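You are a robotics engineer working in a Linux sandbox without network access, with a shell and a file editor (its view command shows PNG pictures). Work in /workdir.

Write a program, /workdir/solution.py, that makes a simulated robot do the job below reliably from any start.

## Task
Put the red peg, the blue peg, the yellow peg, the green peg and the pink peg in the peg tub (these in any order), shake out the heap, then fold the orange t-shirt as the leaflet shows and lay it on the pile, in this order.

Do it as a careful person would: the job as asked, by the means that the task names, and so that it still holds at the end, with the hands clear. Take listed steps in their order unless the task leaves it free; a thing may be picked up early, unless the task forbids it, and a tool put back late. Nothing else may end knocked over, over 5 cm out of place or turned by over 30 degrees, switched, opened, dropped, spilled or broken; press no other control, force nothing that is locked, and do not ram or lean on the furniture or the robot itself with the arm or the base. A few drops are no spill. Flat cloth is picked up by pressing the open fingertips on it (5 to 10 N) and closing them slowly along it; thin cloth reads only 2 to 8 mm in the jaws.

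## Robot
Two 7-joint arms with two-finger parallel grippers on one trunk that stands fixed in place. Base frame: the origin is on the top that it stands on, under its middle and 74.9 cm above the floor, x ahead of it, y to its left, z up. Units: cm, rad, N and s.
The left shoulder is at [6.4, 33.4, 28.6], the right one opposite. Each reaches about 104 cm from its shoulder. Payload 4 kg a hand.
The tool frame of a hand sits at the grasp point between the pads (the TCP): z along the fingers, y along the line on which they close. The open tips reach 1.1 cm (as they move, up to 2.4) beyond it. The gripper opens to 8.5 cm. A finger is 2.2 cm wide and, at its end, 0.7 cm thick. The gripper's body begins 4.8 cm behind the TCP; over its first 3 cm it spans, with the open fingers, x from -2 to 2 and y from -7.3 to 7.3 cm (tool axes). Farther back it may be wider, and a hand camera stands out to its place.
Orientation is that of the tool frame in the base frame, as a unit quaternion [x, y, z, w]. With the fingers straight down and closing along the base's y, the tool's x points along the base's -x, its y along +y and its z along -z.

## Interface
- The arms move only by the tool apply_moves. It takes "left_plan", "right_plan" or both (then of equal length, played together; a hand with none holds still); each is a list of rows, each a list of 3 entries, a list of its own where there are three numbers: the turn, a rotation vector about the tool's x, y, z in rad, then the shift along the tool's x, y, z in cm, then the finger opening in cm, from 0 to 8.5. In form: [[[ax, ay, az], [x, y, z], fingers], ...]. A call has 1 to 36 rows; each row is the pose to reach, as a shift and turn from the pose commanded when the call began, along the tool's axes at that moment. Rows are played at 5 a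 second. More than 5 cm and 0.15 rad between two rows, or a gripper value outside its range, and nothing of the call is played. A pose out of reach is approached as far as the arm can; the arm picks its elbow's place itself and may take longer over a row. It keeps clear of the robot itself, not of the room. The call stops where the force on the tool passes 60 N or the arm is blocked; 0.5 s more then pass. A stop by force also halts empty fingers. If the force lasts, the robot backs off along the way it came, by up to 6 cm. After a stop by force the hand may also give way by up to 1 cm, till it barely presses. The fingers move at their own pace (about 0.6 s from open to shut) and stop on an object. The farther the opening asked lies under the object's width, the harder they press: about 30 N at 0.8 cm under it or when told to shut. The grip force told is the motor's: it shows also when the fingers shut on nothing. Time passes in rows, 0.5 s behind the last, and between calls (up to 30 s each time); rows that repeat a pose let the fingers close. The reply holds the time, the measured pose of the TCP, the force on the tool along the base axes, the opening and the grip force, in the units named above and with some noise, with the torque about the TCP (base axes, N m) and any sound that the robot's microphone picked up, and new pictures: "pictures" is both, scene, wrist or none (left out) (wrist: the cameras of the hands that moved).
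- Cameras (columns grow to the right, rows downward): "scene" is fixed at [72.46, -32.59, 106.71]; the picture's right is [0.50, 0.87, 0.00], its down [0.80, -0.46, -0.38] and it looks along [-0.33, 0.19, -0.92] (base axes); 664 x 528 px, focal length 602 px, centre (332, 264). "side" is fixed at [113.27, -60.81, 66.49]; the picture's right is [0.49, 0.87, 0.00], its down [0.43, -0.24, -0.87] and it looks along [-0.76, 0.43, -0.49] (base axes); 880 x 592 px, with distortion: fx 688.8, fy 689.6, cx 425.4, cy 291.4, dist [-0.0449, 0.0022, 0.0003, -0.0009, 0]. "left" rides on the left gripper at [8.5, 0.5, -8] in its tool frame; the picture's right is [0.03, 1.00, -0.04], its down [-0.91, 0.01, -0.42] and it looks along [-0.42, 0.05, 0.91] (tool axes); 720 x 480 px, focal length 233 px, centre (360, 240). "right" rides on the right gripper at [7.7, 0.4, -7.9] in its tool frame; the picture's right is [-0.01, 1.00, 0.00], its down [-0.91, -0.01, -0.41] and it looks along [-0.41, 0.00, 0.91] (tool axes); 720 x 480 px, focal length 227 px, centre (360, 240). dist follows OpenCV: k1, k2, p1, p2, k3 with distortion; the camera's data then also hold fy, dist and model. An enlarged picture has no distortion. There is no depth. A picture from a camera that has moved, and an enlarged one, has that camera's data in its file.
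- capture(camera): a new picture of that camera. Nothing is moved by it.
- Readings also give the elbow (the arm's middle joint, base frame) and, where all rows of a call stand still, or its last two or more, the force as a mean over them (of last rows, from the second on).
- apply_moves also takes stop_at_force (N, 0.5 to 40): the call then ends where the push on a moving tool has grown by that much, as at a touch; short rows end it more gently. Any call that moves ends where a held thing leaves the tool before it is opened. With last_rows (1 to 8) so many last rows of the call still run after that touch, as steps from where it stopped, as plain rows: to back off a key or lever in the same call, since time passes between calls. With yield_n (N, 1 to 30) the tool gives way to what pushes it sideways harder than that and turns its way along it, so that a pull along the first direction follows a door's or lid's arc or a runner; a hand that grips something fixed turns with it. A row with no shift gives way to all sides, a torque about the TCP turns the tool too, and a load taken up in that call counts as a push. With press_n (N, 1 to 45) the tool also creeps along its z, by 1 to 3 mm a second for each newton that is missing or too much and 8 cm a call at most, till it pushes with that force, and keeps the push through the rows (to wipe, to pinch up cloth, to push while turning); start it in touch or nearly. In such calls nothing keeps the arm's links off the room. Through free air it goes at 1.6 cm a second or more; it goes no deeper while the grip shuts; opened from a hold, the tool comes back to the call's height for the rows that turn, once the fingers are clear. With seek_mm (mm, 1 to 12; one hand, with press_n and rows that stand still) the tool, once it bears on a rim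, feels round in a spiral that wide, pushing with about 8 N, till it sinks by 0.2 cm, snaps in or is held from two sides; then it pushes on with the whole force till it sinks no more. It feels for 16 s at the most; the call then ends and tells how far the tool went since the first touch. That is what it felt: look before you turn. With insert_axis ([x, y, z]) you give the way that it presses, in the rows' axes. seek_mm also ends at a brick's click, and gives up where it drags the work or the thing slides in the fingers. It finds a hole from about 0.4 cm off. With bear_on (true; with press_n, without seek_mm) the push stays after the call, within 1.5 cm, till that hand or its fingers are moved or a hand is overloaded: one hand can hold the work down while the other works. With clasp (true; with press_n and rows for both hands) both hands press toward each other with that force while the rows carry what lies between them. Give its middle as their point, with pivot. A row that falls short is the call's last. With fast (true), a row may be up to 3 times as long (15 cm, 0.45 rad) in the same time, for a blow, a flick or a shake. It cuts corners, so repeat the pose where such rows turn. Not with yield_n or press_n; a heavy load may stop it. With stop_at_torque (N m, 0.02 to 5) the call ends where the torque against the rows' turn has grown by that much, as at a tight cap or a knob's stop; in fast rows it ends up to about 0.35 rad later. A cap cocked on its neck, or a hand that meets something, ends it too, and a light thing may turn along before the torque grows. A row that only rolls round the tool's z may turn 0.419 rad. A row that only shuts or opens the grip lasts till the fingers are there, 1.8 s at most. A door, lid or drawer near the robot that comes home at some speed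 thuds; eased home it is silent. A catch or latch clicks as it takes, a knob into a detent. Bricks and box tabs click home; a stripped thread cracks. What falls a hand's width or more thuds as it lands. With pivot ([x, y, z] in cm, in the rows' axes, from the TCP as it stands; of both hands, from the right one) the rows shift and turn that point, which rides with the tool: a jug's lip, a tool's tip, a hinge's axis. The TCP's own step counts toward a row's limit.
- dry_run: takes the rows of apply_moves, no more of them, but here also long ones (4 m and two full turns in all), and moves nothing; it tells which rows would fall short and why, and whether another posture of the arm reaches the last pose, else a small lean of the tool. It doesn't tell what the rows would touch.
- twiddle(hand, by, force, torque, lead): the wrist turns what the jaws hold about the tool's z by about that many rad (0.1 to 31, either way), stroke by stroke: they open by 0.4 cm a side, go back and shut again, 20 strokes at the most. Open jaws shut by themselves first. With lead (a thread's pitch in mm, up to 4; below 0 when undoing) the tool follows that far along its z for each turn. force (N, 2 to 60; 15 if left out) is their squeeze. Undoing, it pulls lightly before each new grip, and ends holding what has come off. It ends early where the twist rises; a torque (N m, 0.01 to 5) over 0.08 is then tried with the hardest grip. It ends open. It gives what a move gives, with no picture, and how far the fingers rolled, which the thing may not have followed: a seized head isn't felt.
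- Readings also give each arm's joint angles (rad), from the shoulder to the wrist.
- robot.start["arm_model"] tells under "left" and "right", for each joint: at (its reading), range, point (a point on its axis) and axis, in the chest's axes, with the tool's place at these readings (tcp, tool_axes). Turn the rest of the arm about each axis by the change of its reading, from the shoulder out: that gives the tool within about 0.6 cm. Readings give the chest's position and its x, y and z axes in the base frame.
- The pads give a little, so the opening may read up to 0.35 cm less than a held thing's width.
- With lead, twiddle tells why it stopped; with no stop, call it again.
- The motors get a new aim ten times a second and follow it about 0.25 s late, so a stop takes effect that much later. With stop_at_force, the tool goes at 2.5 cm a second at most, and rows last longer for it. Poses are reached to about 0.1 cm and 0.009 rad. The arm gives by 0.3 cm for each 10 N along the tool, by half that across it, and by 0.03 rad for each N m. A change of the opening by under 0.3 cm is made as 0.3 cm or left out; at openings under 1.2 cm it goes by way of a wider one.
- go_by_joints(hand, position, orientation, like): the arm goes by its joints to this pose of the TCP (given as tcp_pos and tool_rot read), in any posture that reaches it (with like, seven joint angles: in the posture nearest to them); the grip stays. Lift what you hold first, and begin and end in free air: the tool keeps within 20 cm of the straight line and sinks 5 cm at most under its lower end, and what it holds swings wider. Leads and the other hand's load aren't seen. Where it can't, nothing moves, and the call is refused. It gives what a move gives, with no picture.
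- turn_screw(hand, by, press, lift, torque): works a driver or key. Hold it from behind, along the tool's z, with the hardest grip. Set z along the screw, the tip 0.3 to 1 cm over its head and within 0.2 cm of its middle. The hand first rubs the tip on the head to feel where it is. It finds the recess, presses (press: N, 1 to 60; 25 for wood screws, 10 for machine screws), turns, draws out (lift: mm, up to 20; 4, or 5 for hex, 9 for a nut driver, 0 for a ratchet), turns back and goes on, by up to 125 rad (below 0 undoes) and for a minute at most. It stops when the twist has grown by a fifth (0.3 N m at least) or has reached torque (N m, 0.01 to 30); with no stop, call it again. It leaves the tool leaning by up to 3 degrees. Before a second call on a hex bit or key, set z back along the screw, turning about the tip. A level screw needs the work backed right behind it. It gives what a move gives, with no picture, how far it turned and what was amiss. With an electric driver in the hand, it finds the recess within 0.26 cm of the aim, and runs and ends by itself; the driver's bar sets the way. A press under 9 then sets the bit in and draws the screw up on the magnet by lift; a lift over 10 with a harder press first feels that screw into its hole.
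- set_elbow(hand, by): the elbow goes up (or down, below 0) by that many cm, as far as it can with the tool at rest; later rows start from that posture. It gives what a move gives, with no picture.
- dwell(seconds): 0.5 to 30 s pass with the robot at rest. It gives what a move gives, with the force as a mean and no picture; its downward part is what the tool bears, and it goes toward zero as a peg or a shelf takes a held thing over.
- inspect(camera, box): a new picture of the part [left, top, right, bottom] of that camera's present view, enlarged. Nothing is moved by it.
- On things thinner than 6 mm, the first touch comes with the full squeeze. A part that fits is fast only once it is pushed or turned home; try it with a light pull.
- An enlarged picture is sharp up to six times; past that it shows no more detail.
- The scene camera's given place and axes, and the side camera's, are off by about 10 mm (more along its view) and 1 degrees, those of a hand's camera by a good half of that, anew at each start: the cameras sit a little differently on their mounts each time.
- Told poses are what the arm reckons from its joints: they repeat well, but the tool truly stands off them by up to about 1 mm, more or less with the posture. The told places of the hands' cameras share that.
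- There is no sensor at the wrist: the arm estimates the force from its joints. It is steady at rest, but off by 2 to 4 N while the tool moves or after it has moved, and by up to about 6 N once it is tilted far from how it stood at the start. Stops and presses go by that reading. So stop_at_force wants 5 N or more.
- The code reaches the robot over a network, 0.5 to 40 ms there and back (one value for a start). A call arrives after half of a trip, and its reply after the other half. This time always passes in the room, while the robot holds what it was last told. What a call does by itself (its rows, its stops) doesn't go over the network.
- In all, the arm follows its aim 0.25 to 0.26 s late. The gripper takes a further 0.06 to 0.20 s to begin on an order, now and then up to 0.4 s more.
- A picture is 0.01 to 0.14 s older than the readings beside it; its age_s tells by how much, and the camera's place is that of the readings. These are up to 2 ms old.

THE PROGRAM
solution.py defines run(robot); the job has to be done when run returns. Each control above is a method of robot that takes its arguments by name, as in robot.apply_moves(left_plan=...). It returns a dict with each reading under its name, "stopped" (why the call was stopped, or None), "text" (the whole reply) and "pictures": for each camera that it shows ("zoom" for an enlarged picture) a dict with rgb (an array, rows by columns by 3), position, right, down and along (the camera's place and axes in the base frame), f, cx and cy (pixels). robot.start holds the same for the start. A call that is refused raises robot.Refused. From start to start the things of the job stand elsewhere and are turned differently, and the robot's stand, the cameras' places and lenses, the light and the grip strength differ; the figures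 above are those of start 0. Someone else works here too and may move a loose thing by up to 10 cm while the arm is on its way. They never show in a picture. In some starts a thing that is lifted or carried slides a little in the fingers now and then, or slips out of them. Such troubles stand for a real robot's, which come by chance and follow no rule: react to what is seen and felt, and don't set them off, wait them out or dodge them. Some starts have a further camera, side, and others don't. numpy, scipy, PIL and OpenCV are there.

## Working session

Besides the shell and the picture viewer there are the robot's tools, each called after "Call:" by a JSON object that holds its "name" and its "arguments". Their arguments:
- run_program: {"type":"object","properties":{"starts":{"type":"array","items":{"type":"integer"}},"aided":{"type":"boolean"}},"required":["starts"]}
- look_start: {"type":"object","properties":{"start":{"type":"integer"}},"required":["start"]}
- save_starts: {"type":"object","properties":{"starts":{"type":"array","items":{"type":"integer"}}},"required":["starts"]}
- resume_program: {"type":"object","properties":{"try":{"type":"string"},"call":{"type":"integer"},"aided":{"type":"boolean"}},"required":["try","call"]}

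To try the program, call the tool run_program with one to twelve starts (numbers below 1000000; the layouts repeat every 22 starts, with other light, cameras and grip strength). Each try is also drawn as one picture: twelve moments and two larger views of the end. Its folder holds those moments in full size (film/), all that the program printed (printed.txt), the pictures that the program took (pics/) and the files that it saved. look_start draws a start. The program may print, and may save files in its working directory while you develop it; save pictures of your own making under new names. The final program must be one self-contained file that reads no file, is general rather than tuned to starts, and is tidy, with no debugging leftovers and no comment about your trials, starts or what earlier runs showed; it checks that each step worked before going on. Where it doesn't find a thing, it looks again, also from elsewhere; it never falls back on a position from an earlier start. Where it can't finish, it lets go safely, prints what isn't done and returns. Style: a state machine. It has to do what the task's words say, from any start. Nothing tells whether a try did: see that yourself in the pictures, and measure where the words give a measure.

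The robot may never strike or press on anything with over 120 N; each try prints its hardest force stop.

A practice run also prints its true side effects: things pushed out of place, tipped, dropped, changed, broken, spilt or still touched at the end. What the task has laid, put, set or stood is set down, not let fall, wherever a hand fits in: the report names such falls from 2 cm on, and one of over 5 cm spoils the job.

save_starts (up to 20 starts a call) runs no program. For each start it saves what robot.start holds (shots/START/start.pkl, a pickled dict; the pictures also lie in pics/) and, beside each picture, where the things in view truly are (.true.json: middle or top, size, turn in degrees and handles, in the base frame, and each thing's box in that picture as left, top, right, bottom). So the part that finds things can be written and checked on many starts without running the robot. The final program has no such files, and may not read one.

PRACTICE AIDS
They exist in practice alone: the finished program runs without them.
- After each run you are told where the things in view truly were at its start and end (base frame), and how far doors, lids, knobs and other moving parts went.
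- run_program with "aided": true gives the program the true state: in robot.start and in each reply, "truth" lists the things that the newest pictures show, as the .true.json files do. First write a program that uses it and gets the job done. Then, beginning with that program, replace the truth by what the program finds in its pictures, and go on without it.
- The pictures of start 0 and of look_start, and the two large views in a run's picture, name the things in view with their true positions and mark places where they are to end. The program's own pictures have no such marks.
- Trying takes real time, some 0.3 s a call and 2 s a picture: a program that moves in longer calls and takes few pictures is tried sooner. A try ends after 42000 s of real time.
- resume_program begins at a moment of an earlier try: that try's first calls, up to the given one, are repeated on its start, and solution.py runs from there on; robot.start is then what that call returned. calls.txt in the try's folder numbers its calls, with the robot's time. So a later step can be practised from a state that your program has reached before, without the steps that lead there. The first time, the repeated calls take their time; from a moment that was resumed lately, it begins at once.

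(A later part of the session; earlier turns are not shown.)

```bash
cd /workdir && cat dev/src/50_job*
```

```text
# ---------------------------------------------------------------- the job

# How far ahead in its frame, and how high, the hands are while hanging cloth is laid down.
LAY_BY_HEM = ((42.5, 46), (42.5, 38), (39.5, 32), (6.5, 2.2), (1.5, 1.0))
LAY_BY_SHOULDERS = ((0, 44), (0, 36), (3, 30), (32, 2.2), (37, 1.0))
LAY_ON_PILE = ((14.6, 25), (14.6, 21), (10.1, 17.7), (-4.7, 4.2), (-7.7, 1.2), (-12.7, 1.2))
LAY_BY_DIAGONAL = ((27, 34), (27, 24), (4, 2.5), (0, 1.5))
LAY_BY_ONE_END = ((40, 52), (40, 44), (3, 5), (0, 2))
TUB_SLOTS = ((-3.4, 0.0), (3.4, 0.0), (0.0, 0.0), (-1.7, 1.0), (1.7, 1.0))


class Job:
    """The state machine. Each state is a method that does one step, checks it and returns the next state."""

    def __init__(self, robot):
        self.room = Room()
        self.arms = Arms(robot, self.room)
        self.eyes = Eyes(self.arms)
        self.cloth = Cloth(self.arms, self.room)
        self.pile = Tray(self.arms, "pile", "pile", PILE_BOARD, PILE, PILE_TOP)
        self.board = Tray(self.arms, "board", "tub", PEG_BOARD, TUB, TUB_TOP)
        self.undone = ["put the pegs in the tub", "shake out the heap", "fold the t-shirt", "lay it neatly on the pile"]
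        self.fallback = self.survey
        self.visits = {}
        self.views = []
        self.stowed = set()
        self.pegs = self.peg = self.peg_in_hand = None
        self.shirt = self.laid = self.frame = self.layout = self.cover = self.after_pile = None
        self.widest = 0.0
        self.stands_tried = []

    def run(self):
        state = self.survey
        while state:
            try:
                state = state()
            except Trouble as trouble:
                print(f"{state.__name__}: {trouble}")
                remedies = ((self.recover, 16), (self.give_up, 1), (self.stop, 3))
                state = next((remedy for remedy, most in remedies if self.again(remedy.__name__, most)), None)
        if self.undone:
            print("Not done: " + "; ".join(self.undone))

    def again(self, what, most):
        """Count an attempt at something; false once there have been more than `most`."""
        self.visits[what] = self.visits.get(what, 0) + 1
        return self.visits[what] <= most

    def done(self, *steps):
        self.undone = [step for step in self.undone if step not in steps]

    # ---- getting out of trouble

    def recover(self):
        self.clear_hands()
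        return self.fallback

    def give_up(self):
        self.fallback, self.after_pile = self.stop, self.return_board
        self.clear_hands()
        return self.return_pile

    def stop(self):
        self.fallback = self.stop
        self.clear_hands()

    def clear_hands(self):
        """Set down whatever is held, open the fingers and take both hands to their rests."""
        arms, room = self.arms, self.room
        full = [hand for hand in HANDS if arms.grip[hand] < 2 and arms.opening(hand) > arms.grip[hand] + 0.08
                and arms.tip(hand)[2] > room.highest(arms.tip(hand), 1.0) + 2.5]
        if full and self.again("set down", 2):
            tips = np.array([arms.tip(hand) for hand in full])
            shifts = room.grid.xy[::2, ::2].reshape(-1, 2) - tips[:, :2].mean(0)
            cost = norm(shifts) + sum(5 * strain(hand, tip + xyz(shifts, 0.0))
                                      + 9 * over(10.0, room.grid.at(np.minimum(room.clear, room.inland), tip[:2] + shifts))
                                      for hand, tip in zip(full, tips))
            places = tips[:, :2] + shifts[np.argmin(cost)]
            arms.go({hand: [Way(xyz(place, z), arms.grip[hand]) for z in (max(tips[:, 2].max(), room.table + 8), room.table + 7)]
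                     for hand, place in zip(full, places)})
            arms.nudge({hand: (room.surface(place) + 0.6 - arms.tip(hand)[2]) * UP for hand, place in zip(full, places)},
                       pace=(0.5, 0.1), stop_at_force=7)
        self.visits["set down"] = 0
        arms.nudge({hand: 0.3 * UP for hand in HANDS}, grip=2.8)
        if self.again("go to rest", 3):
            if any(norm(arms.tip(hand) - REST[hand]) > 2 for hand in HANDS) and self.visits["go to rest"] != 2:
                arms.part()
            arms.travel({}, 16.0)
        else:
            for hand in sorted(HANDS, key=lambda h: SIDE[h] * arms.tip(h)[1]):
                arms.unwind(hand, [*REST[hand], azimuth(hand, REST[hand]), 0, 0])
        self.visits["go to rest"] = 0

    # ---- looking

    def look(self, points, height, anew):
        """A view of places on the table from about that far above them; if `anew`, rather by the other camera."""
        arms, eyes, points = self.arms, self.eyes, xyz(points, self.room.table)
        way = Way((points.min(0) + points.max(0)) / 2 + height * UP, 4.0, sees=points)
        hand = min(HANDS, key=lambda h: arms.cost({h: [way]}) + 0.005 * norm(arms.tip(h) - way.at)
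                   + 25 * eyes.glare[h] + 9 * (anew and h == eyes.last_used))
        arms.travel({hand: way}, 16.0)
        return eyes.take(hand)

    def see_tray(self, tray, find):
        """Look for a board where it should stand, then where it came from, till it shows in the middle of a view."""
        expected = aimed = found = tray.frame
        for height in (36.0, 44.0, 40.0, 52.0, 44.0):
            view = self.look(aimed.corners(np.add(tray.size, 10)), height, not found)
            found = find(view, self.room, aimed)
            if not found:
                aimed = tray.came_from if aimed is expected and tray.came_from else expected
                continue
            tray.stands_at(Frame(found.origin, aimed.angle + wrap(found.angle - aimed.angle, math.pi)))
            if norm(found.origin - aimed.origin) < 6:
                return view
            aimed = tray.frame
        raise Trouble(f"the {tray.board} is not to be seen")

    def survey(self):
        arms = self.arms
        if not self.again("survey", 3):
            return self.stop
        arms.rise(41.0)
        self.views, shift = [], 7.0 * (self.visits["survey"] - 1)
        self.visits["study pile"] = self.visits["look for pegs"] = 0
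        for k, (x, y, z, heading, tilt) in enumerate(((48, 25, 48, 0, 40), (40, 22, 46, 90, 22), (44, 24, 35, -50, 14))):
            poses = {hand: [x + shift, SIDE[hand] * (y + shift), z, SIDE[hand] * deg(heading),
                            *(deg(tilt) * along(SIDE[hand] * deg(heading)))] for hand in HANDS}
            if k == 0:
                for hand in sorted(HANDS, key=lambda h: SIDE[h] * arms.tip(h)[1]):
                    arms.unwind(hand, poses[hand])
            else:
                arms.play({hand: [np.array([*pose, 4.0])] for hand, pose in poses.items()}, BRISK, hold=1)
            self.views += [self.eyes.take(hand) for hand in HANDS]
        self.eyes.balance(self.views)
        self.eyes.calibrate(self.views)
        return self.touch_table if self.room.survey(self.views) else self.survey

    def touch_table(self):
        """Feel for the table's height at a bare place."""
        arms, room = self.arms, self.room
        bare = room.grid.depth(room.bare & (room.clear > 0))
        places = xyz(room.grid.xy[bare > 5], 0.0)
        costs = {hand: strain(hand, places) + 0.03 * norm(places[:, :2] - room.heap) + 0.3 * over(11.0, bare[bare > 5])
                 for hand in HANDS}
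        ways = {hand: Way(places[np.argmin(costs[hand])] + 2.5 * UP, 0.0, 0.0, deg(90), tilt=0.0) for hand in HANDS}
        hand = min(HANDS, key=lambda h: arms.cost({h: [ways[h]]}))
        arms.travel({hand: ways[hand]}, 16.0)
        if not arms.nudge({hand: -5.5 * UP}, pace=(0.25, 0.1), stop_at_force=6):
            raise Trouble("the table was not felt")
        room.table = arms.tip(hand)[2] + 0.13
        arms.nudge({hand: 4 * UP})
        return self.study_pile

    def study_pile(self):
        room = self.room
        self.fallback = self.study_pile
        if not self.again("study pile", 3):
            return self.survey
        doubts = self.visits["study pile"] - 1
        self.views.append(self.look(room.pile.corners((34, 30)), 32.0 + 8 * doubts, doubts > 0))
        self.eyes.calibrate(self.views)
        aimed, found = room.pile, find_pile(self.views[-1], room, room.pile)
        room.pile = found or aimed
        room.update()
        return self.choose_peg if found and norm(found.origin - aimed.origin) < 7 else self.study_pile

    # ---- pegs

    def choose_peg(self):
        """See which pegs are still outside the tub and pick the next one."""
        room = self.room
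        self.fallback = self.choose_peg
        if not self.again("look for pegs", 5):
            return self.survey
        doubts = self.visits["look for pegs"] - 1
        view = self.look(room.board.corners((36, 30)) + 8 * min(doubts, 1) * along(2.0 * doubts), 38.0 + 4 * doubts, doubts > 0)
        tub = find_tub(view, room)
        room.tub = tub or room.tub
        board = find_board(view, room, room.board)
        room.board = board if board and board.near(room.board, 12.0, deg(45)) else room.board
        room.update()
        self.pegs = {colour: peg for colour, peg in find_pegs(view, room, Grid(room.board, (76, 66), 0.2)).items()
                     if colour not in self.stowed or abs(peg.length - PEG_LENGTH) < 1 and self.visits[colour] < 3}
        self.stowed -= set(self.pegs)
        if tub and len(self.stowed) == len(PEG_COLOURS):
            self.done("put the pegs in the tub")
            return self.make_room
        if not (tub and self.pegs):
            return self.choose_peg
        self.peg = min(self.pegs.values(), key=lambda p: (self.visits.get(p.colour, 0), norm(p.frame.origin - tub.origin)))
        self.visits["look for pegs"] = 0
        return self.take_peg if self.again("peg", 16) else self.stop

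    def take_peg(self):
        """Look at the peg from close above till the hand is well placed, and pick it up."""
        arms, peg = self.arms, self.peg
        self.again(peg.colour, 0)
        others = [other for other in self.pegs.values() if other is not peg]

        def way(height):
            shift, opening, level = peg_grip(peg, others, self.room)
            return Way(xyz(peg.frame.world((shift, 0)), level + height), opening, peg.frame.angle + math.pi / 2,
                       deg(10), deg(42 if self.visits[peg.colour] < 3 else 56), deg(16))

        stowing = self.in_tub(TUB_FLOOR + 0.5)
        hand = min(HANDS, key=lambda h: arms.cost({h: [way(9.0), way(0.5)]}) + arms.cost({h: [stowing]})
                   + 4 * self.visits.get((peg.colour, h), 0))
        self.again((peg.colour, hand), 0)
        for _ in range(3):
            arms.travel({hand: way(9.0)}, 14.0, {hand: [way(0.5)]})
            aimed, peg = peg, find_pegs(self.eyes.take(hand), self.room, Grid(peg.frame, (30, 30), 0.1)).get(peg.colour)
            if not peg:
                return self.choose_peg
            off = np.abs(aimed.frame.local(peg.frame.origin))
            if off[1] < 0.8 and off[0] < 0.8 + abs(PEG_LENGTH - peg.length) / 2:
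                peg = peg if peg.length > PEG_LENGTH - 0.8 else aimed
                break
        arms.go({hand: [way(3.0)]}, {hand: [way(0.5)]})
        touched = arms.go({hand: [way(0.5)]}, pace=GENTLE, stop_at_force=8)
        arms.nudge({hand: (0.3 if touched else -0.1) * UP}, grip=0.6)
        if not 0.8 < arms.opening(hand) < 2.6:
            arms.nudge({hand: [0.3 * UP, 0.3 * UP, 8 * UP]}, grip=4.0)
            return self.choose_peg
        pose = arms.pose(hand)
        self.peg_in_hand = (peg.frame.origin - pose[:2]) @ along(pose[3]), pose[4:6] @ along(pose[3])
        arms.go({hand: [replace(way(8.0), grip=0.6)]})
        return self.stow_peg

    def in_tub(self, height, offset=0.0, pitch=0.0):
        """The way of a hand that holds a peg over the next free slot of the tub."""
        room, slot = self.room, TUB_SLOTS[min(len(self.stowed), 4)][0]
        return Way(xyz(room.tub.world((slot, 0)) - offset, room.table + height), 0.6, room.tub.angle,
                   pitch=pitch, tilt=0.0, cant=deg(16))

    def stow_peg(self):
        """Lower the peg, as level as it lay, into the next free slot of the tub."""
        arms, room = self.arms, self.room
        hand = min(HANDS, key=arms.grip.get)
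        layer, (ahead, pitch) = TUB_SLOTS[min(len(self.stowed), 4)][1], self.peg_in_hand
        kept = float(np.clip(pitch, -deg(28), deg(28)))
        way = partial(self.in_tub, pitch=kept)
        for _ in range(3):
            arms.travel({hand: way(12.0)}, 9.0, {hand: [way(TUB_FLOOR + 1)]})
            tub = find_tub(self.eyes.take(hand), room)
            if not tub or norm(tub.origin - room.tub.origin) < 1.5:
                break
            room.tub = tub
            room.update()
        if arms.opening(hand) < 0.8:
            raise Trouble("the peg left the fingers")
        offset = ahead * along(arms.pose(hand)[3])
        lowest = way(TUB_FLOOR + 0.5 + max(layer, PEG_LENGTH / 2 * math.sin(abs(pitch - kept))), offset)
        arms.go({hand: [way(TUB_TOP + 1.5, offset)]}, {hand: [lowest]})
        arms.go({hand: [lowest]}, pace=(0.4, 0.1), stop_at_force=7)
        arms.nudge({hand: 0.1 * UP}, grip=2.7)
        arms.go({hand: [replace(way(8.0, offset), grip=2.7)]})
        self.stowed.add(self.peg.colour)
        return self.choose_peg
```

```bash
cd /workdir && cat dev/src/60_spread* dev/src/70_fold*
```

```text
    # ---- shaking out and spreading

    def make_room(self):
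        """Slide the peg board aside if the shirt can't well be folded where it stands."""
        room, board = self.room, self.board
        self.fallback = self.make_room
        if board.home:
            self.see_board()
        self.layout = Layout(room, self.pile)
        if self.layout.cost > CRAMPED and self.again("make room", 2):
            least, best = self.layout.cost - 5, None
            with room.as_if(**board.things(None)):
                wanted = [bench.world(RIM[::4]) for _, bench in Layout(room, self.pile).benches.values()]
            stands, sliding = board.stands([room.heap + 9 * along(a) for a in range(6)])
            sliding += 5 * np.abs(stands.angle - room.board.angle) + 0.2 * over(8.0, stands.gap(PEG_BOARD, wanted)) ** 2
            for _, stand in stands.few(sliding, 3):
                with room.as_if(**board.things(stand)):
                    cost = Layout(room, self.pile).cost + board.plan(stand)[0]
                if cost < least:
                    least, best = cost, stand
            if best:
                board.slide(best)
                return self.make_room
        self.laid = Frame(room.heap, 0.0).corners((34, 34))
        self.fallback = self.shake_out
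        return self.shake_out

    def see_board(self):
        self.room.tub = find_tub(self.see_tray(self.board, find_board), self.room) or self.room.tub
        self.room.update()

    def see_shirt(self, height=0.5):
        """Look at where the shirt was left, and from elsewhere if it is not all in view."""
        room, points = self.room, self.laid
        for attempt in range(4):
            view = self.look(points, 46.0, attempt > 1)
            shirt = Shirt(view, room, Grid(Frame(points.mean(0), 0.0), (110, 110), 0.5), height)
            if not shirt.found:
                points = Frame(self.layout.middle + 20 * along(2.1 * attempt), 0.0).corners((50, 50))
                continue
            frame, size = shirt.grid.rectangle(shirt.mask)
            rim = shirt.grid.depth(shirt.mask)
            self.laid = points = cv2.convexHull((shirt.outline + 3 * unit(shirt.outline - shirt.centre)).astype(np.float32))[::2, 0]
            around = shirt.tones[(rim < -0.9) & (rim > -2), 2]
            if 4 * np.isnan(around).mean() + np.mean(around < -1.3) < 0.03 or attempt > 1:
                for picture in (self.eyes.enlarge(view, xyz(frame.corners(size + 4), room.table)), view):
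                    self.shirt = Shirt(picture, room, Grid(Frame(frame.origin, 0.0), (72, 72), 0.125), height)
                    if self.shirt.found and self.shirt.area > 0.92 * shirt.area:
                        return self.shirt
        raise Trouble("the t-shirt is not to be seen")

    def trail(self, spot, shakes):
        """Lift the shirt by one spot, shake it and draw it out on the table; returns where the spot ends."""
        arms, cloth, table = self.arms, self.cloth, self.room.table
        spot, outline = cloth.level_spot(spot), np.array([(-2, 4), (48, 8), (48, -8), (-2, -4)])
        places = Places.roomy(self.room, outline)
        cost = places.crowding(self.room, outline)
        cost += np.minimum(pair_strain(places.at((0, 0)), places.at((46, 0))), pair_strain(places.at((46, 0)), places.at((0, 0))))
        cost += 0.05 * norm(places.at((23, 0))[:, :2] - self.layout.middle)
        (_, lane), hand = min(((places.best(cost + arms.cost({h: [cloth.over_spot(spot, 0.0)]}) + strain(h, places.at((0, 0)))
                                            + strain(h, places.at((40, 0), 52))), h) for h in HANDS), key=lambda c: c[0][0])
        top = xyz(lane.world((28, 0)), table + 57)
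        lift = [Way(xyz(spot.at, table + 16)), Way((xyz(self.shirt.centre, table + 30) + top) / 2), Way(top)]
        lay = [Way(xyz(lane.world((ahead, 0)), table + height)) for ahead, height in LAY_BY_ONE_END]
        lay[-1].at[2] += self.room.surface(lane.origin) - table
        cloth.pinch({hand: spot}, {hand: lift}, 16.0)
        arms.go({hand: lift}, {hand: lay}, pace=BRISK)
        if shakes:
            cloth.shake([hand], -0.4 * along(azimuth(hand, top)), 10.0, shakes)
        arms.go({hand: lay})
        cloth.check_held([hand])
        self.laid = lane.world([(-4, 8), (52, 12), (52, -12), (-4, -8)])
        cloth.let_go([hand], 5.5)
        return lane.origin

    def shake_out(self):
        """Hanging from any spot, the shirt's lowest point is an end of it; from that end, the opposite one."""
        if not self.again("shake out", 7):
            return self.give_up
        shirt, self.widest = self.see_shirt(), 0.0
        rim = [shirt.spot(shirt.outermost(along(a)), 2.0) for a in np.radians(np.arange(0, 360, 30))]
        held = self.trail(min(rim, key=lambda spot: min(strain(h, xyz(spot.at, 0.0)) for h in HANDS)
                              + 0.5 * over(10.0, self.room.grid.at(self.room.clear, spot.at))
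                              - 0.1 * norm(spot.at - shirt.centre)), 3)
        shirt = self.see_shirt()
        held = self.trail(shirt.spot(shirt.farthest(held)), 1)
        shirt = self.see_shirt()
        tail = shirt.farthest(held)
        self.relay([self.cloth.level_spot(shirt.spot(end)) for end in (tail, shirt.farthest(tail))], DIAGONAL + 1,
                   LAY_BY_DIAGONAL, np.array([(-2, 25), (26, 10), (26, -10), (-2, -25)]),
                   lambda places: 0.5 * places.one_hand((20, 0)))
        return self.judge

    def judge(self):
        """See how the shirt lies, and what brings it nearer to lying flat and face down where it can be folded."""
        self.fallback = self.judge
        shirt = self.see_shirt()
        frame, follows = shirt.match()
        self.frame, here = frame, Places(frame.origin, frame.angle)
        hem, top = follows[RIM[:, 0] < 0.1].sum(), follows[RIM[:, 0] > 24].sum()
        hem_off = norm(frame.local(shirt.corners(frame, deg(135))) - [HEM, HEM * MIRROR]).max()
        collar_off = norm(shirt.collar(frame) - [NECK, NECK * MIRROR]).max()
        body, yoke = shirt.covers(frame, (2, 31), (-13, 14)), shirt.covers(frame, (31, 38), (-13, 14))
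        slack = 0.25 * over(self.visits.get("lay", 0), 4)
        sleeves_lie = shirt.sleeves(frame) > 2.0 - slack
        hem_lies, top_lies = hem_off < 2.7 + slack and hem > 15, collar_off < 2.4 + slack and yoke > 0.96
        self.measures = dict(hem=hem, top=top, hem_off=hem_off, collar_off=collar_off, body=body, yoke=yoke, area=shirt.area, sun=shirt.grid.area(shirt.sun), fold=self.layout.folding(here)[0], move=self.layout.moving_on(here)[0])  # DEV
        if hem_lies and top_lies and sleeves_lie and body > 0.97 and shirt.area > 1235 and not shirt.face_up:
            if self.layout.folding(here, BODY)[0] < self.layout.moving_on(here)[0] + 8 or not self.again("move the shirt", 2):
                return self.fold_sides
        if not self.again("lay", 14):
            return self.give_up
        if shirt.area > self.widest + 60:
            self.widest, self.visits["lay_by_hem"], self.visits["lay_by_shoulders"] = shirt.area, 0, 0
        for possible, state in ((hem_lies, self.lay_by_hem), (top > 25 - 10 * hem_lies and yoke > 0.85, self.lay_by_shoulders),
                                (hem > 8 and follows.sum() > 24, self.lay_by_hem)):
            if possible and self.again(state.__name__, 1 if hem_lies and top_lies and not sleeves_lie else 2):
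                self.visits["lay_by_hem" if state == self.lay_by_shoulders else "lay_by_shoulders"] = 0
                return state
        return self.shake_out

    def corner_spot(self, corner, edge, body):
        """A pinch at a corner, from which an edge runs one way and the body another."""
        return self.cloth.level_spot(Spot(corner + 1.6 * edge + 1.1 * body, body, 3.6), corner + 9 * (edge + body))

    def lay_by_hem(self):
        shirt, frame = self.shirt, self.frame
        spots = [self.corner_spot(corner, -side * frame.left, frame.ahead)
                 if norm(frame.local(corner) - HEM * (1, side)) < 3 else self.cloth.level_spot(shirt.spot(corner))
                 for side, corner in zip((1, -1), shirt.corners(frame, deg(135)))]
        self.relay(spots, 31.0, LAY_BY_HEM, OUTLINE, self.layout.spreading, shirt.face_up)
        return self.judge

    def lay_by_shoulders(self):
        shirt, frame = self.shirt, self.frame
        spots = [self.corner_spot(shirt.nearest(frame.world(SHOULDER_TIP * (1, side))), -side * frame.left, -frame.ahead)
                 for side in (1, -1)]
        self.relay(spots, 31.0, LAY_BY_SHOULDERS, OUTLINE, self.layout.spreading, shirt.face_up)
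        return self.judge

    def relay(self, spots, widest, path, outline, wish, flip=None):
        """Lift the shirt by two spots, draw them taut, shake it and lay it down again.

        It is laid where its outline has room and `wish` costs least, turned over or not if `flip` tells.
        """
        arms, cloth, table, centre = self.arms, self.cloth, self.room.table, self.shirt.centre
        places = Places.roomy(self.room, outline)
        cost = places.crowding(self.room, outline) + wish(places)
        (first, highest), (last, _) = path[0], path[-1]
        half, choices = widest / 2 - 2, []
        low = list(itertools.product(np.linspace(last, 0.75 * last + 0.25 * first, 5), (half + 1, -half - 1)))
        cost += 0.4 * np.max([over(3.5, self.room.grid.at(self.room.clear, places.at(point))) for point in low], 0) ** 2
        for pair in (spots, spots[::-1]):
            grasp = dict(zip(HANDS, pair))
            picking = arms.cost({hand: [cloth.over_spot(spot, 0.0)] for hand, spot in grasp.items()})
            picking += pair_strain(xyz(pair[0].at, 0.0), xyz(pair[1].at, 0.0))
            lying = np.sign((first - last) * across(centre - pair[1].at) @ (pair[0].at - pair[1].at))
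            for side in (1, -1) if flip is None else (-lying if flip else lying,):
                laying = sum(places.two_hands((ahead, half), side, height) for ahead, height in (path[0], path[-1]))
                for least, frame in places.few(cost + laying, 4):
                    ends = {hand: [Way(xyz(frame.world((ahead, SIDE[hand] * side * half)), table + height))
                                   for ahead, height in (path[0], path[-1])] for hand in HANDS}
                    choices.append((least + picking + arms.cost(ends), frame, side, grasp))
        _, frame, side, grasp = min(choices, key=lambda choice: choice[0])
        left, right = grasp["left"].bite, grasp["right"].bite
        middle, angle, span = (left + right) / 2, float(angle_of(left - right)), float(norm(left - right))
        final = frame.angle + side * math.pi / 2
        top = xyz(frame.world((0.6 * first + 0.4 * last, 0)), table + highest + 5)
        lift = cloth.abreast((xyz(middle, table), angle, span), (xyz(0.6 * middle + 0.4 * centre, table + 15), angle, span),
                             (xyz((centre + top[:2]) / 2, table + highest - 6), angle, span), (top, final, span))
        cloth.pinch(grasp, lift)
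        self.laid = frame.world(outline)
        arms.go(lift, pace=(7.0, 0.2))
        cloth.check_held(HANDS)
        span = cloth.stretch(widest)
        cloth.shake(HANDS, -0.7 * np.sign(frame.ahead[0] + 1e-6) * frame.ahead, 4.5, 2)
        floor, forward = self.room.surface(frame.world(low[:2])).max(), np.sign(last - first) * frame.ahead
        floors = [max(floor, self.room.highest(frame.world(low), 2.5))] * (len(path) - 1) + [floor]
        lay = cloth.abreast(cloth.line(), *[(xyz(frame.world((ahead, 0)), max(table + height, floor + 0.8)), final, span)
                                            for (ahead, height), floor in zip(path, floors)])
        for path in lay.values():
            path.append(Way(path[-1].at + xyz(cloth.free_stroke(path[-1].at, forward, 5.0 * bool(flip)), 0.0)))
        cloth.lay(lay, 4.0)


    # ---- folding

    def fold_sides(self):
        """Fold each side over by its hem corner and by its sleeve's seam, so that the sleeve lies back on it."""
        cloth, shirt, frame = self.cloth, self.shirt, self.frame
        self.done("shake out the heap")
        self.visits["lay"] = self.visits["tuck"] = 0
        if not self.again("fold", 4):
            return self.give_up
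        foot = np.mean([shirt.edge(frame.world((5, 0)), side * frame.left) for side in (1, -1)], 0)
        axis = unit(frame.world(shirt.collar(frame).mean(0)) - foot)
        self.frame = frame = Frame(foot - 5 * axis, float(angle_of(axis)))
        for k, side in enumerate((1, -1)):
            shirt, inward = self.see_shirt() if k else shirt, -side * frame.left
            sleeve = min(17.0, side * frame.local(shirt.edge(frame.world((33, 0)), -inward))[1] - 1.3)
            seam = Spot(frame.world((33, side * sleeve)), inward, 3.0)
            hem = self.corner_spot(shirt.corners(frame, deg(135))[k], frame.ahead, inward)
            folds = []
            for spot, crease, stroke in ((cloth.level_spot(seam), 9.25, 1.0), (hem, 8.55, 3.2)):
                ahead, left = frame.local(spot.bite)
                folds.append(Fold(spot, frame.world((ahead, 2 * side * crease - left)), 1.5, stroke))
            together, singly = cloth.folders(folds), [cloth.folders([fold]) for fold in folds]
            for _, work in [together] if together[0] < singly[0][0] + singly[1][0] + 10 else singly:
                cloth.fold(work)
        return self.fold_hem

    def fold_hem(self):
        """Check the strip that the sides have left, and fold its hem up to the collar."""
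        self.fallback = self.fold_hem
        shirt = self.see_shirt()
        frame, size = shirt.rectangle(self.frame.angle)
        if size[0] < FOLDED[0] + 4:
            return self.check_packet
        self.measures = dict(length=size[0], width=size[1], out=shirt.sticks_out(frame, size), off=self.frame.local(frame.origin)[1], **{f"w{v}": norm(shirt.edge(frame.world((v - 21, 0)), frame.left) - shirt.edge(frame.world((v - 21, 0)), -frame.left)) for v in (3, 20, 35)})  # DEV
        if np.abs(self.frame.local(shirt.outline)[:, 1]).max() > FOLDED[1] / 2 + 1.6 and self.again("tuck", 3):
            return self.tuck
        if not (self.good_enough(abs(size[1] - FOLDED[1]) - 2.2, NECK[0] - 2.5 - size[0], shirt.sticks_out(frame, size) - 2.5)
                and self.again("fold the hem", 7)):
            return self.shake_out
        crease, folds = size[0] / 2 - FOLDED[0] - 0.8, []
        for side in (1, -1):
            spot = self.cloth.level_spot(Spot(shirt.rear_corner(frame, side) + 0.9 * frame.ahead, frame.ahead, 3.8, deg(30), 0.1))
            ahead, left = frame.local(spot.bite)
            folds.append(Fold(spot, frame.world((2 * crease - ahead, left)), 2.2, 4.5))
        self.cloth.fold(self.cloth.folders(folds)[1])
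        self.frame = frame
        self.laid = frame.world([(-4, 13), (25, 13), (25, -13), (-4, -13)])
        return self.check_packet

    def tuck(self):
        """Fold in what still stands out at a side of the strip."""
        frame, outline = self.frame, self.frame.local(self.shirt.outline)
        ahead, left = outline[np.argmax(np.abs(outline[:, 1]))]
        side = np.sign(left)
        spot = self.cloth.level_spot(Spot(frame.world((ahead, left - 0.8 * side)), -side * frame.left, 3.0))
        target = frame.world((ahead, side * np.clip(17.0 - abs(left), 1.0, 5.5)))
        self.cloth.fold(self.cloth.folders([Fold(spot, target, 2.2, 2.5)])[1])
        return self.fold_hem

    def good_enough(self, *excesses):
        """Whether no measure is over its limit; the last attempt at folding is judged less strictly."""
        return max(excesses) < (0.0 if self.visits["fold"] < 3 else 1.5)

    def check_packet(self):
        """Check the folded shirt, wherever it lies."""
        self.fallback = self.check_packet
        shirt = self.see_shirt(0.8)
        if self.on_pile().mean() > 0.1:
            return self.check_pile
        self.cover, self.pile.top = None, PILE_TOP
        self.frame, size = shirt.rectangle(self.frame.angle)
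        self.measures = dict(length=size[0], width=size[1], out=shirt.sticks_out(self.frame, size), fill=shirt.area / size.prod())  # DEV
        neat = self.good_enough(*np.abs(size - FOLDED) - 2.2, shirt.sticks_out(self.frame, size) - 1.6)
        if neat and not shirt.face_up:
            return self.fetch_pile if self.again("fetch the pile", 7) else self.give_up
        self.after_pile = self.shake_out
        return self.return_pile

    # ---- the pile

    def on_pile(self):
        """Which of the shirt's points lie over the pile."""
        return (np.abs(self.room.pile.local(self.shirt.points)) < np.divide(PILE, 2)).all(1)

    def see_pile(self):
        """Find the pile, by the t-shirt if that covers it."""
        def under_shirt(view, room, near):
            shirt = Shirt(view, room, Grid(near, (60, 60), 0.25), PILE_TOP + 1.2)
            return shirt.found and Frame(Frame(shirt.centre, near.angle).world(-self.cover), near.angle)

        self.see_tray(self.pile, find_pile if self.cover is None else under_shirt)
        return self.room.pile

    def closed_end(self, side):
        """The spots at which the hands take the folded shirt."""
        return {hand: Spot(self.shirt.rear_corner(self.frame, SIDE[hand] * side) + self.frame.ahead, self.frame.ahead,
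                           5.5, deg(15), 0.1, deg(12), 0.62) for hand in HANDS}

    def carry(self, spots, pile):
        """The ways of the hands that lift the folded shirt by its closed end and lay it on a pile, turned over."""
        left, right = (spots[hand].bite for hand in HANDS)
        middle, angle, span, ahead = (left + right) / 2, float(angle_of(left - right)), norm(left - right), self.frame.ahead
        side, table = -np.sign(across(ahead) @ (left - right)), self.room.table
        stops = [(xyz(middle + v * ahead, table + z), angle, span) for v, z in ((0, 0), (4.5, 8), (13, 19), (14, 30))]
        shorter, aside = FOLDED[0] - np.ptp(self.shirt.outline @ ahead), -self.frame.local(middle)[1]
        stops += [(xyz(pile.world((v + shorter / 2, aside)), table + PILE_TOP + z), pile.angle + side * math.pi / 2, span - 0.2)
                  for v, z in LAY_ON_PILE]
        ways = self.cloth.abreast(*stops)
        for left, right in zip(*ways.values()):
            for way in (left, right):
                way.jaws, way.slack, way.rigid = angle_of(left.at - right.at) + math.pi / 2, deg(15), 25.0
                way.cant, way.lean = deg(16 if way.at[2] < table + PILE_TOP + 2 else 48), np.zeros(2)
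        return ways

    def carrying(self, pile):
        """The cost of laying the folded shirt on the pile in that frame, and the hands' side there."""
        choices = []
        with self.room.as_if(pile=pile):
            for side in (1, -1):
                spots = self.closed_end(-side)
                _, worst, total = self.arms.plan({hand: [self.cloth.over_spot(spots[hand], 0.0), *path]
                                                  for hand, path in self.carry(spots, pile).items()}, from_here=False)
                choices.append((worst + 0.3 * total, side))
        return min(choices)

    def fetch_pile(self):
        """Slide the pile to where both hands can lay the shirt on it, if they can't where it stands."""
        pile = self.see_pile()
        stands = sorted(((cost + self.carrying(stand)[0] + 8 * sum(stand.near(tried) for tried in self.stands_tried), stand)
                         for cost, stand, _ in self.layout.pile_stands(7, walk(self.shirt.outline, 5.0)[0])),
                        key=lambda stand: stand[0])
        least, stand = np.inf, pile
        for cost, other in stands:
            if cost < least and not other.near(pile):
                cost += 1.5 * self.pile.plan(other)[0]
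            if cost < least:
                least, stand = cost, other
        self.stands_tried.append(stand)
        if not stand.near(pile):
            self.pile.slide(stand)
            if not self.see_pile().near(stand, 2.5, deg(8)):
                return self.check_packet
        return self.lay_on_pile

    def lay_on_pile(self):
        """Lift the folded shirt by its closed end and lay it down the other way, so that it is turned over."""
        cloth, pile = self.cloth, self.room.pile
        self.frame = self.see_shirt(0.8).rectangle(self.frame.angle)[0]
        spots = self.closed_end(-self.carrying(pile)[1])
        ways = self.carry(spots, pile)
        cloth.pinch(spots, ways, 15.0)
        self.laid = pile.corners((32, 28))
        carry, lay = ({hand: path[part] for hand, path in ways.items()} for part in np.s_[:-5, -5:])
        self.arms.go(carry, lay, pace=(3.0, 0.12), hold=2)
        cloth.check_held(HANDS)
        cloth.lay(lay, 4.5, GENTLE)
        self.stands_tried.clear()
        return self.check_pile

    def check_pile(self):
        """Check that the shirt lies neatly on the pile, with its edges on the pile's and its collar on top, in the middle."""
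        pile, shirt = self.room.pile, self.see_shirt(PILE_TOP + 1.2)
        self.cover, self.pile.top = pile.local(shirt.centre), FULL_PILE_TOP - 1
        frame, size = shirt.rectangle(pile.angle)
        off_edges = np.abs(pile.local(frame.corners(size)) - pile.local(pile.corners(PILE))).max()
        off_middle = np.abs(np.abs(shirt.collar(frame)[:, 1]) - 5.0).max()
        self.measures = dict(collar=off_middle, length=size[0], width=size[1], dv=pile.local(frame.origin)[0], du=pile.local(frame.origin)[1], turn=math.degrees(frame.angle - pile.angle), edges=off_edges, out=shirt.sticks_out(frame, size), fill=shirt.area / size.prod())  # DEV
        square = max(*np.abs(size - PILE), off_edges) < 2.4 and shirt.sticks_out(frame, size) < 1.5
        if square and shirt.face_up and off_middle < 2.2:
            self.done("fold the t-shirt", "lay it neatly on the pile")
        elif self.visits["fold"] < 3 and self.again("take back", 4):
            return self.take_back
        self.after_pile = self.return_board
        return self.return_pile

    def take_back(self):
        """Lift the shirt off the pile and put it down where it was folded, to begin anew."""
        arms, cloth, room = self.arms, self.cloth, self.room
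        points = self.shirt.points[self.shirt.grid.depth(self.shirt.mask)[self.shirt.mask] > 3]
        spot = Spot(points[np.argmin(norm(points - room.pile.origin))], room.pile.ahead, 5.0, thickness=1.0)
        spot = cloth.level_spot(spot, self.shirt.centre)
        ways = [Way(xyz(xy, room.table + z)) for xy, z in ((spot.at, 42), (self.frame.origin, 42), (self.frame.origin, 6))]
        hand = min(HANDS, key=lambda h: arms.cost({h: [cloth.over_spot(spot, 0.0), *ways]}))
        cloth.pinch({hand: spot}, {hand: ways}, 18.0)
        self.laid = self.frame.corners((36, 36))
        arms.go({hand: ways})
        cloth.check_held([hand])
        cloth.let_go([hand], 5.5)
        return self.check_packet

    def return_pile(self):
        self.fallback = self.return_pile
        return self.put_back(self.pile, self.see_pile, self.after_pile)

    def return_board(self):
        self.fallback = self.return_board
        return self.put_back(self.board, self.see_board, self.stop)

    def put_back(self, tray, see, then):
        """Slide a board back to where it stood, and see that it stands there."""
        step = f"put the {tray.board} back in its place"
        if tray.home and self.again(step, 5):
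            see()
            if not tray.is_home():
                tray.slide_home()
                return self.fallback
        elif not tray.is_home():
            self.undone.append(step)
        self.visits[step], self.fallback = 0, then
        return then
```

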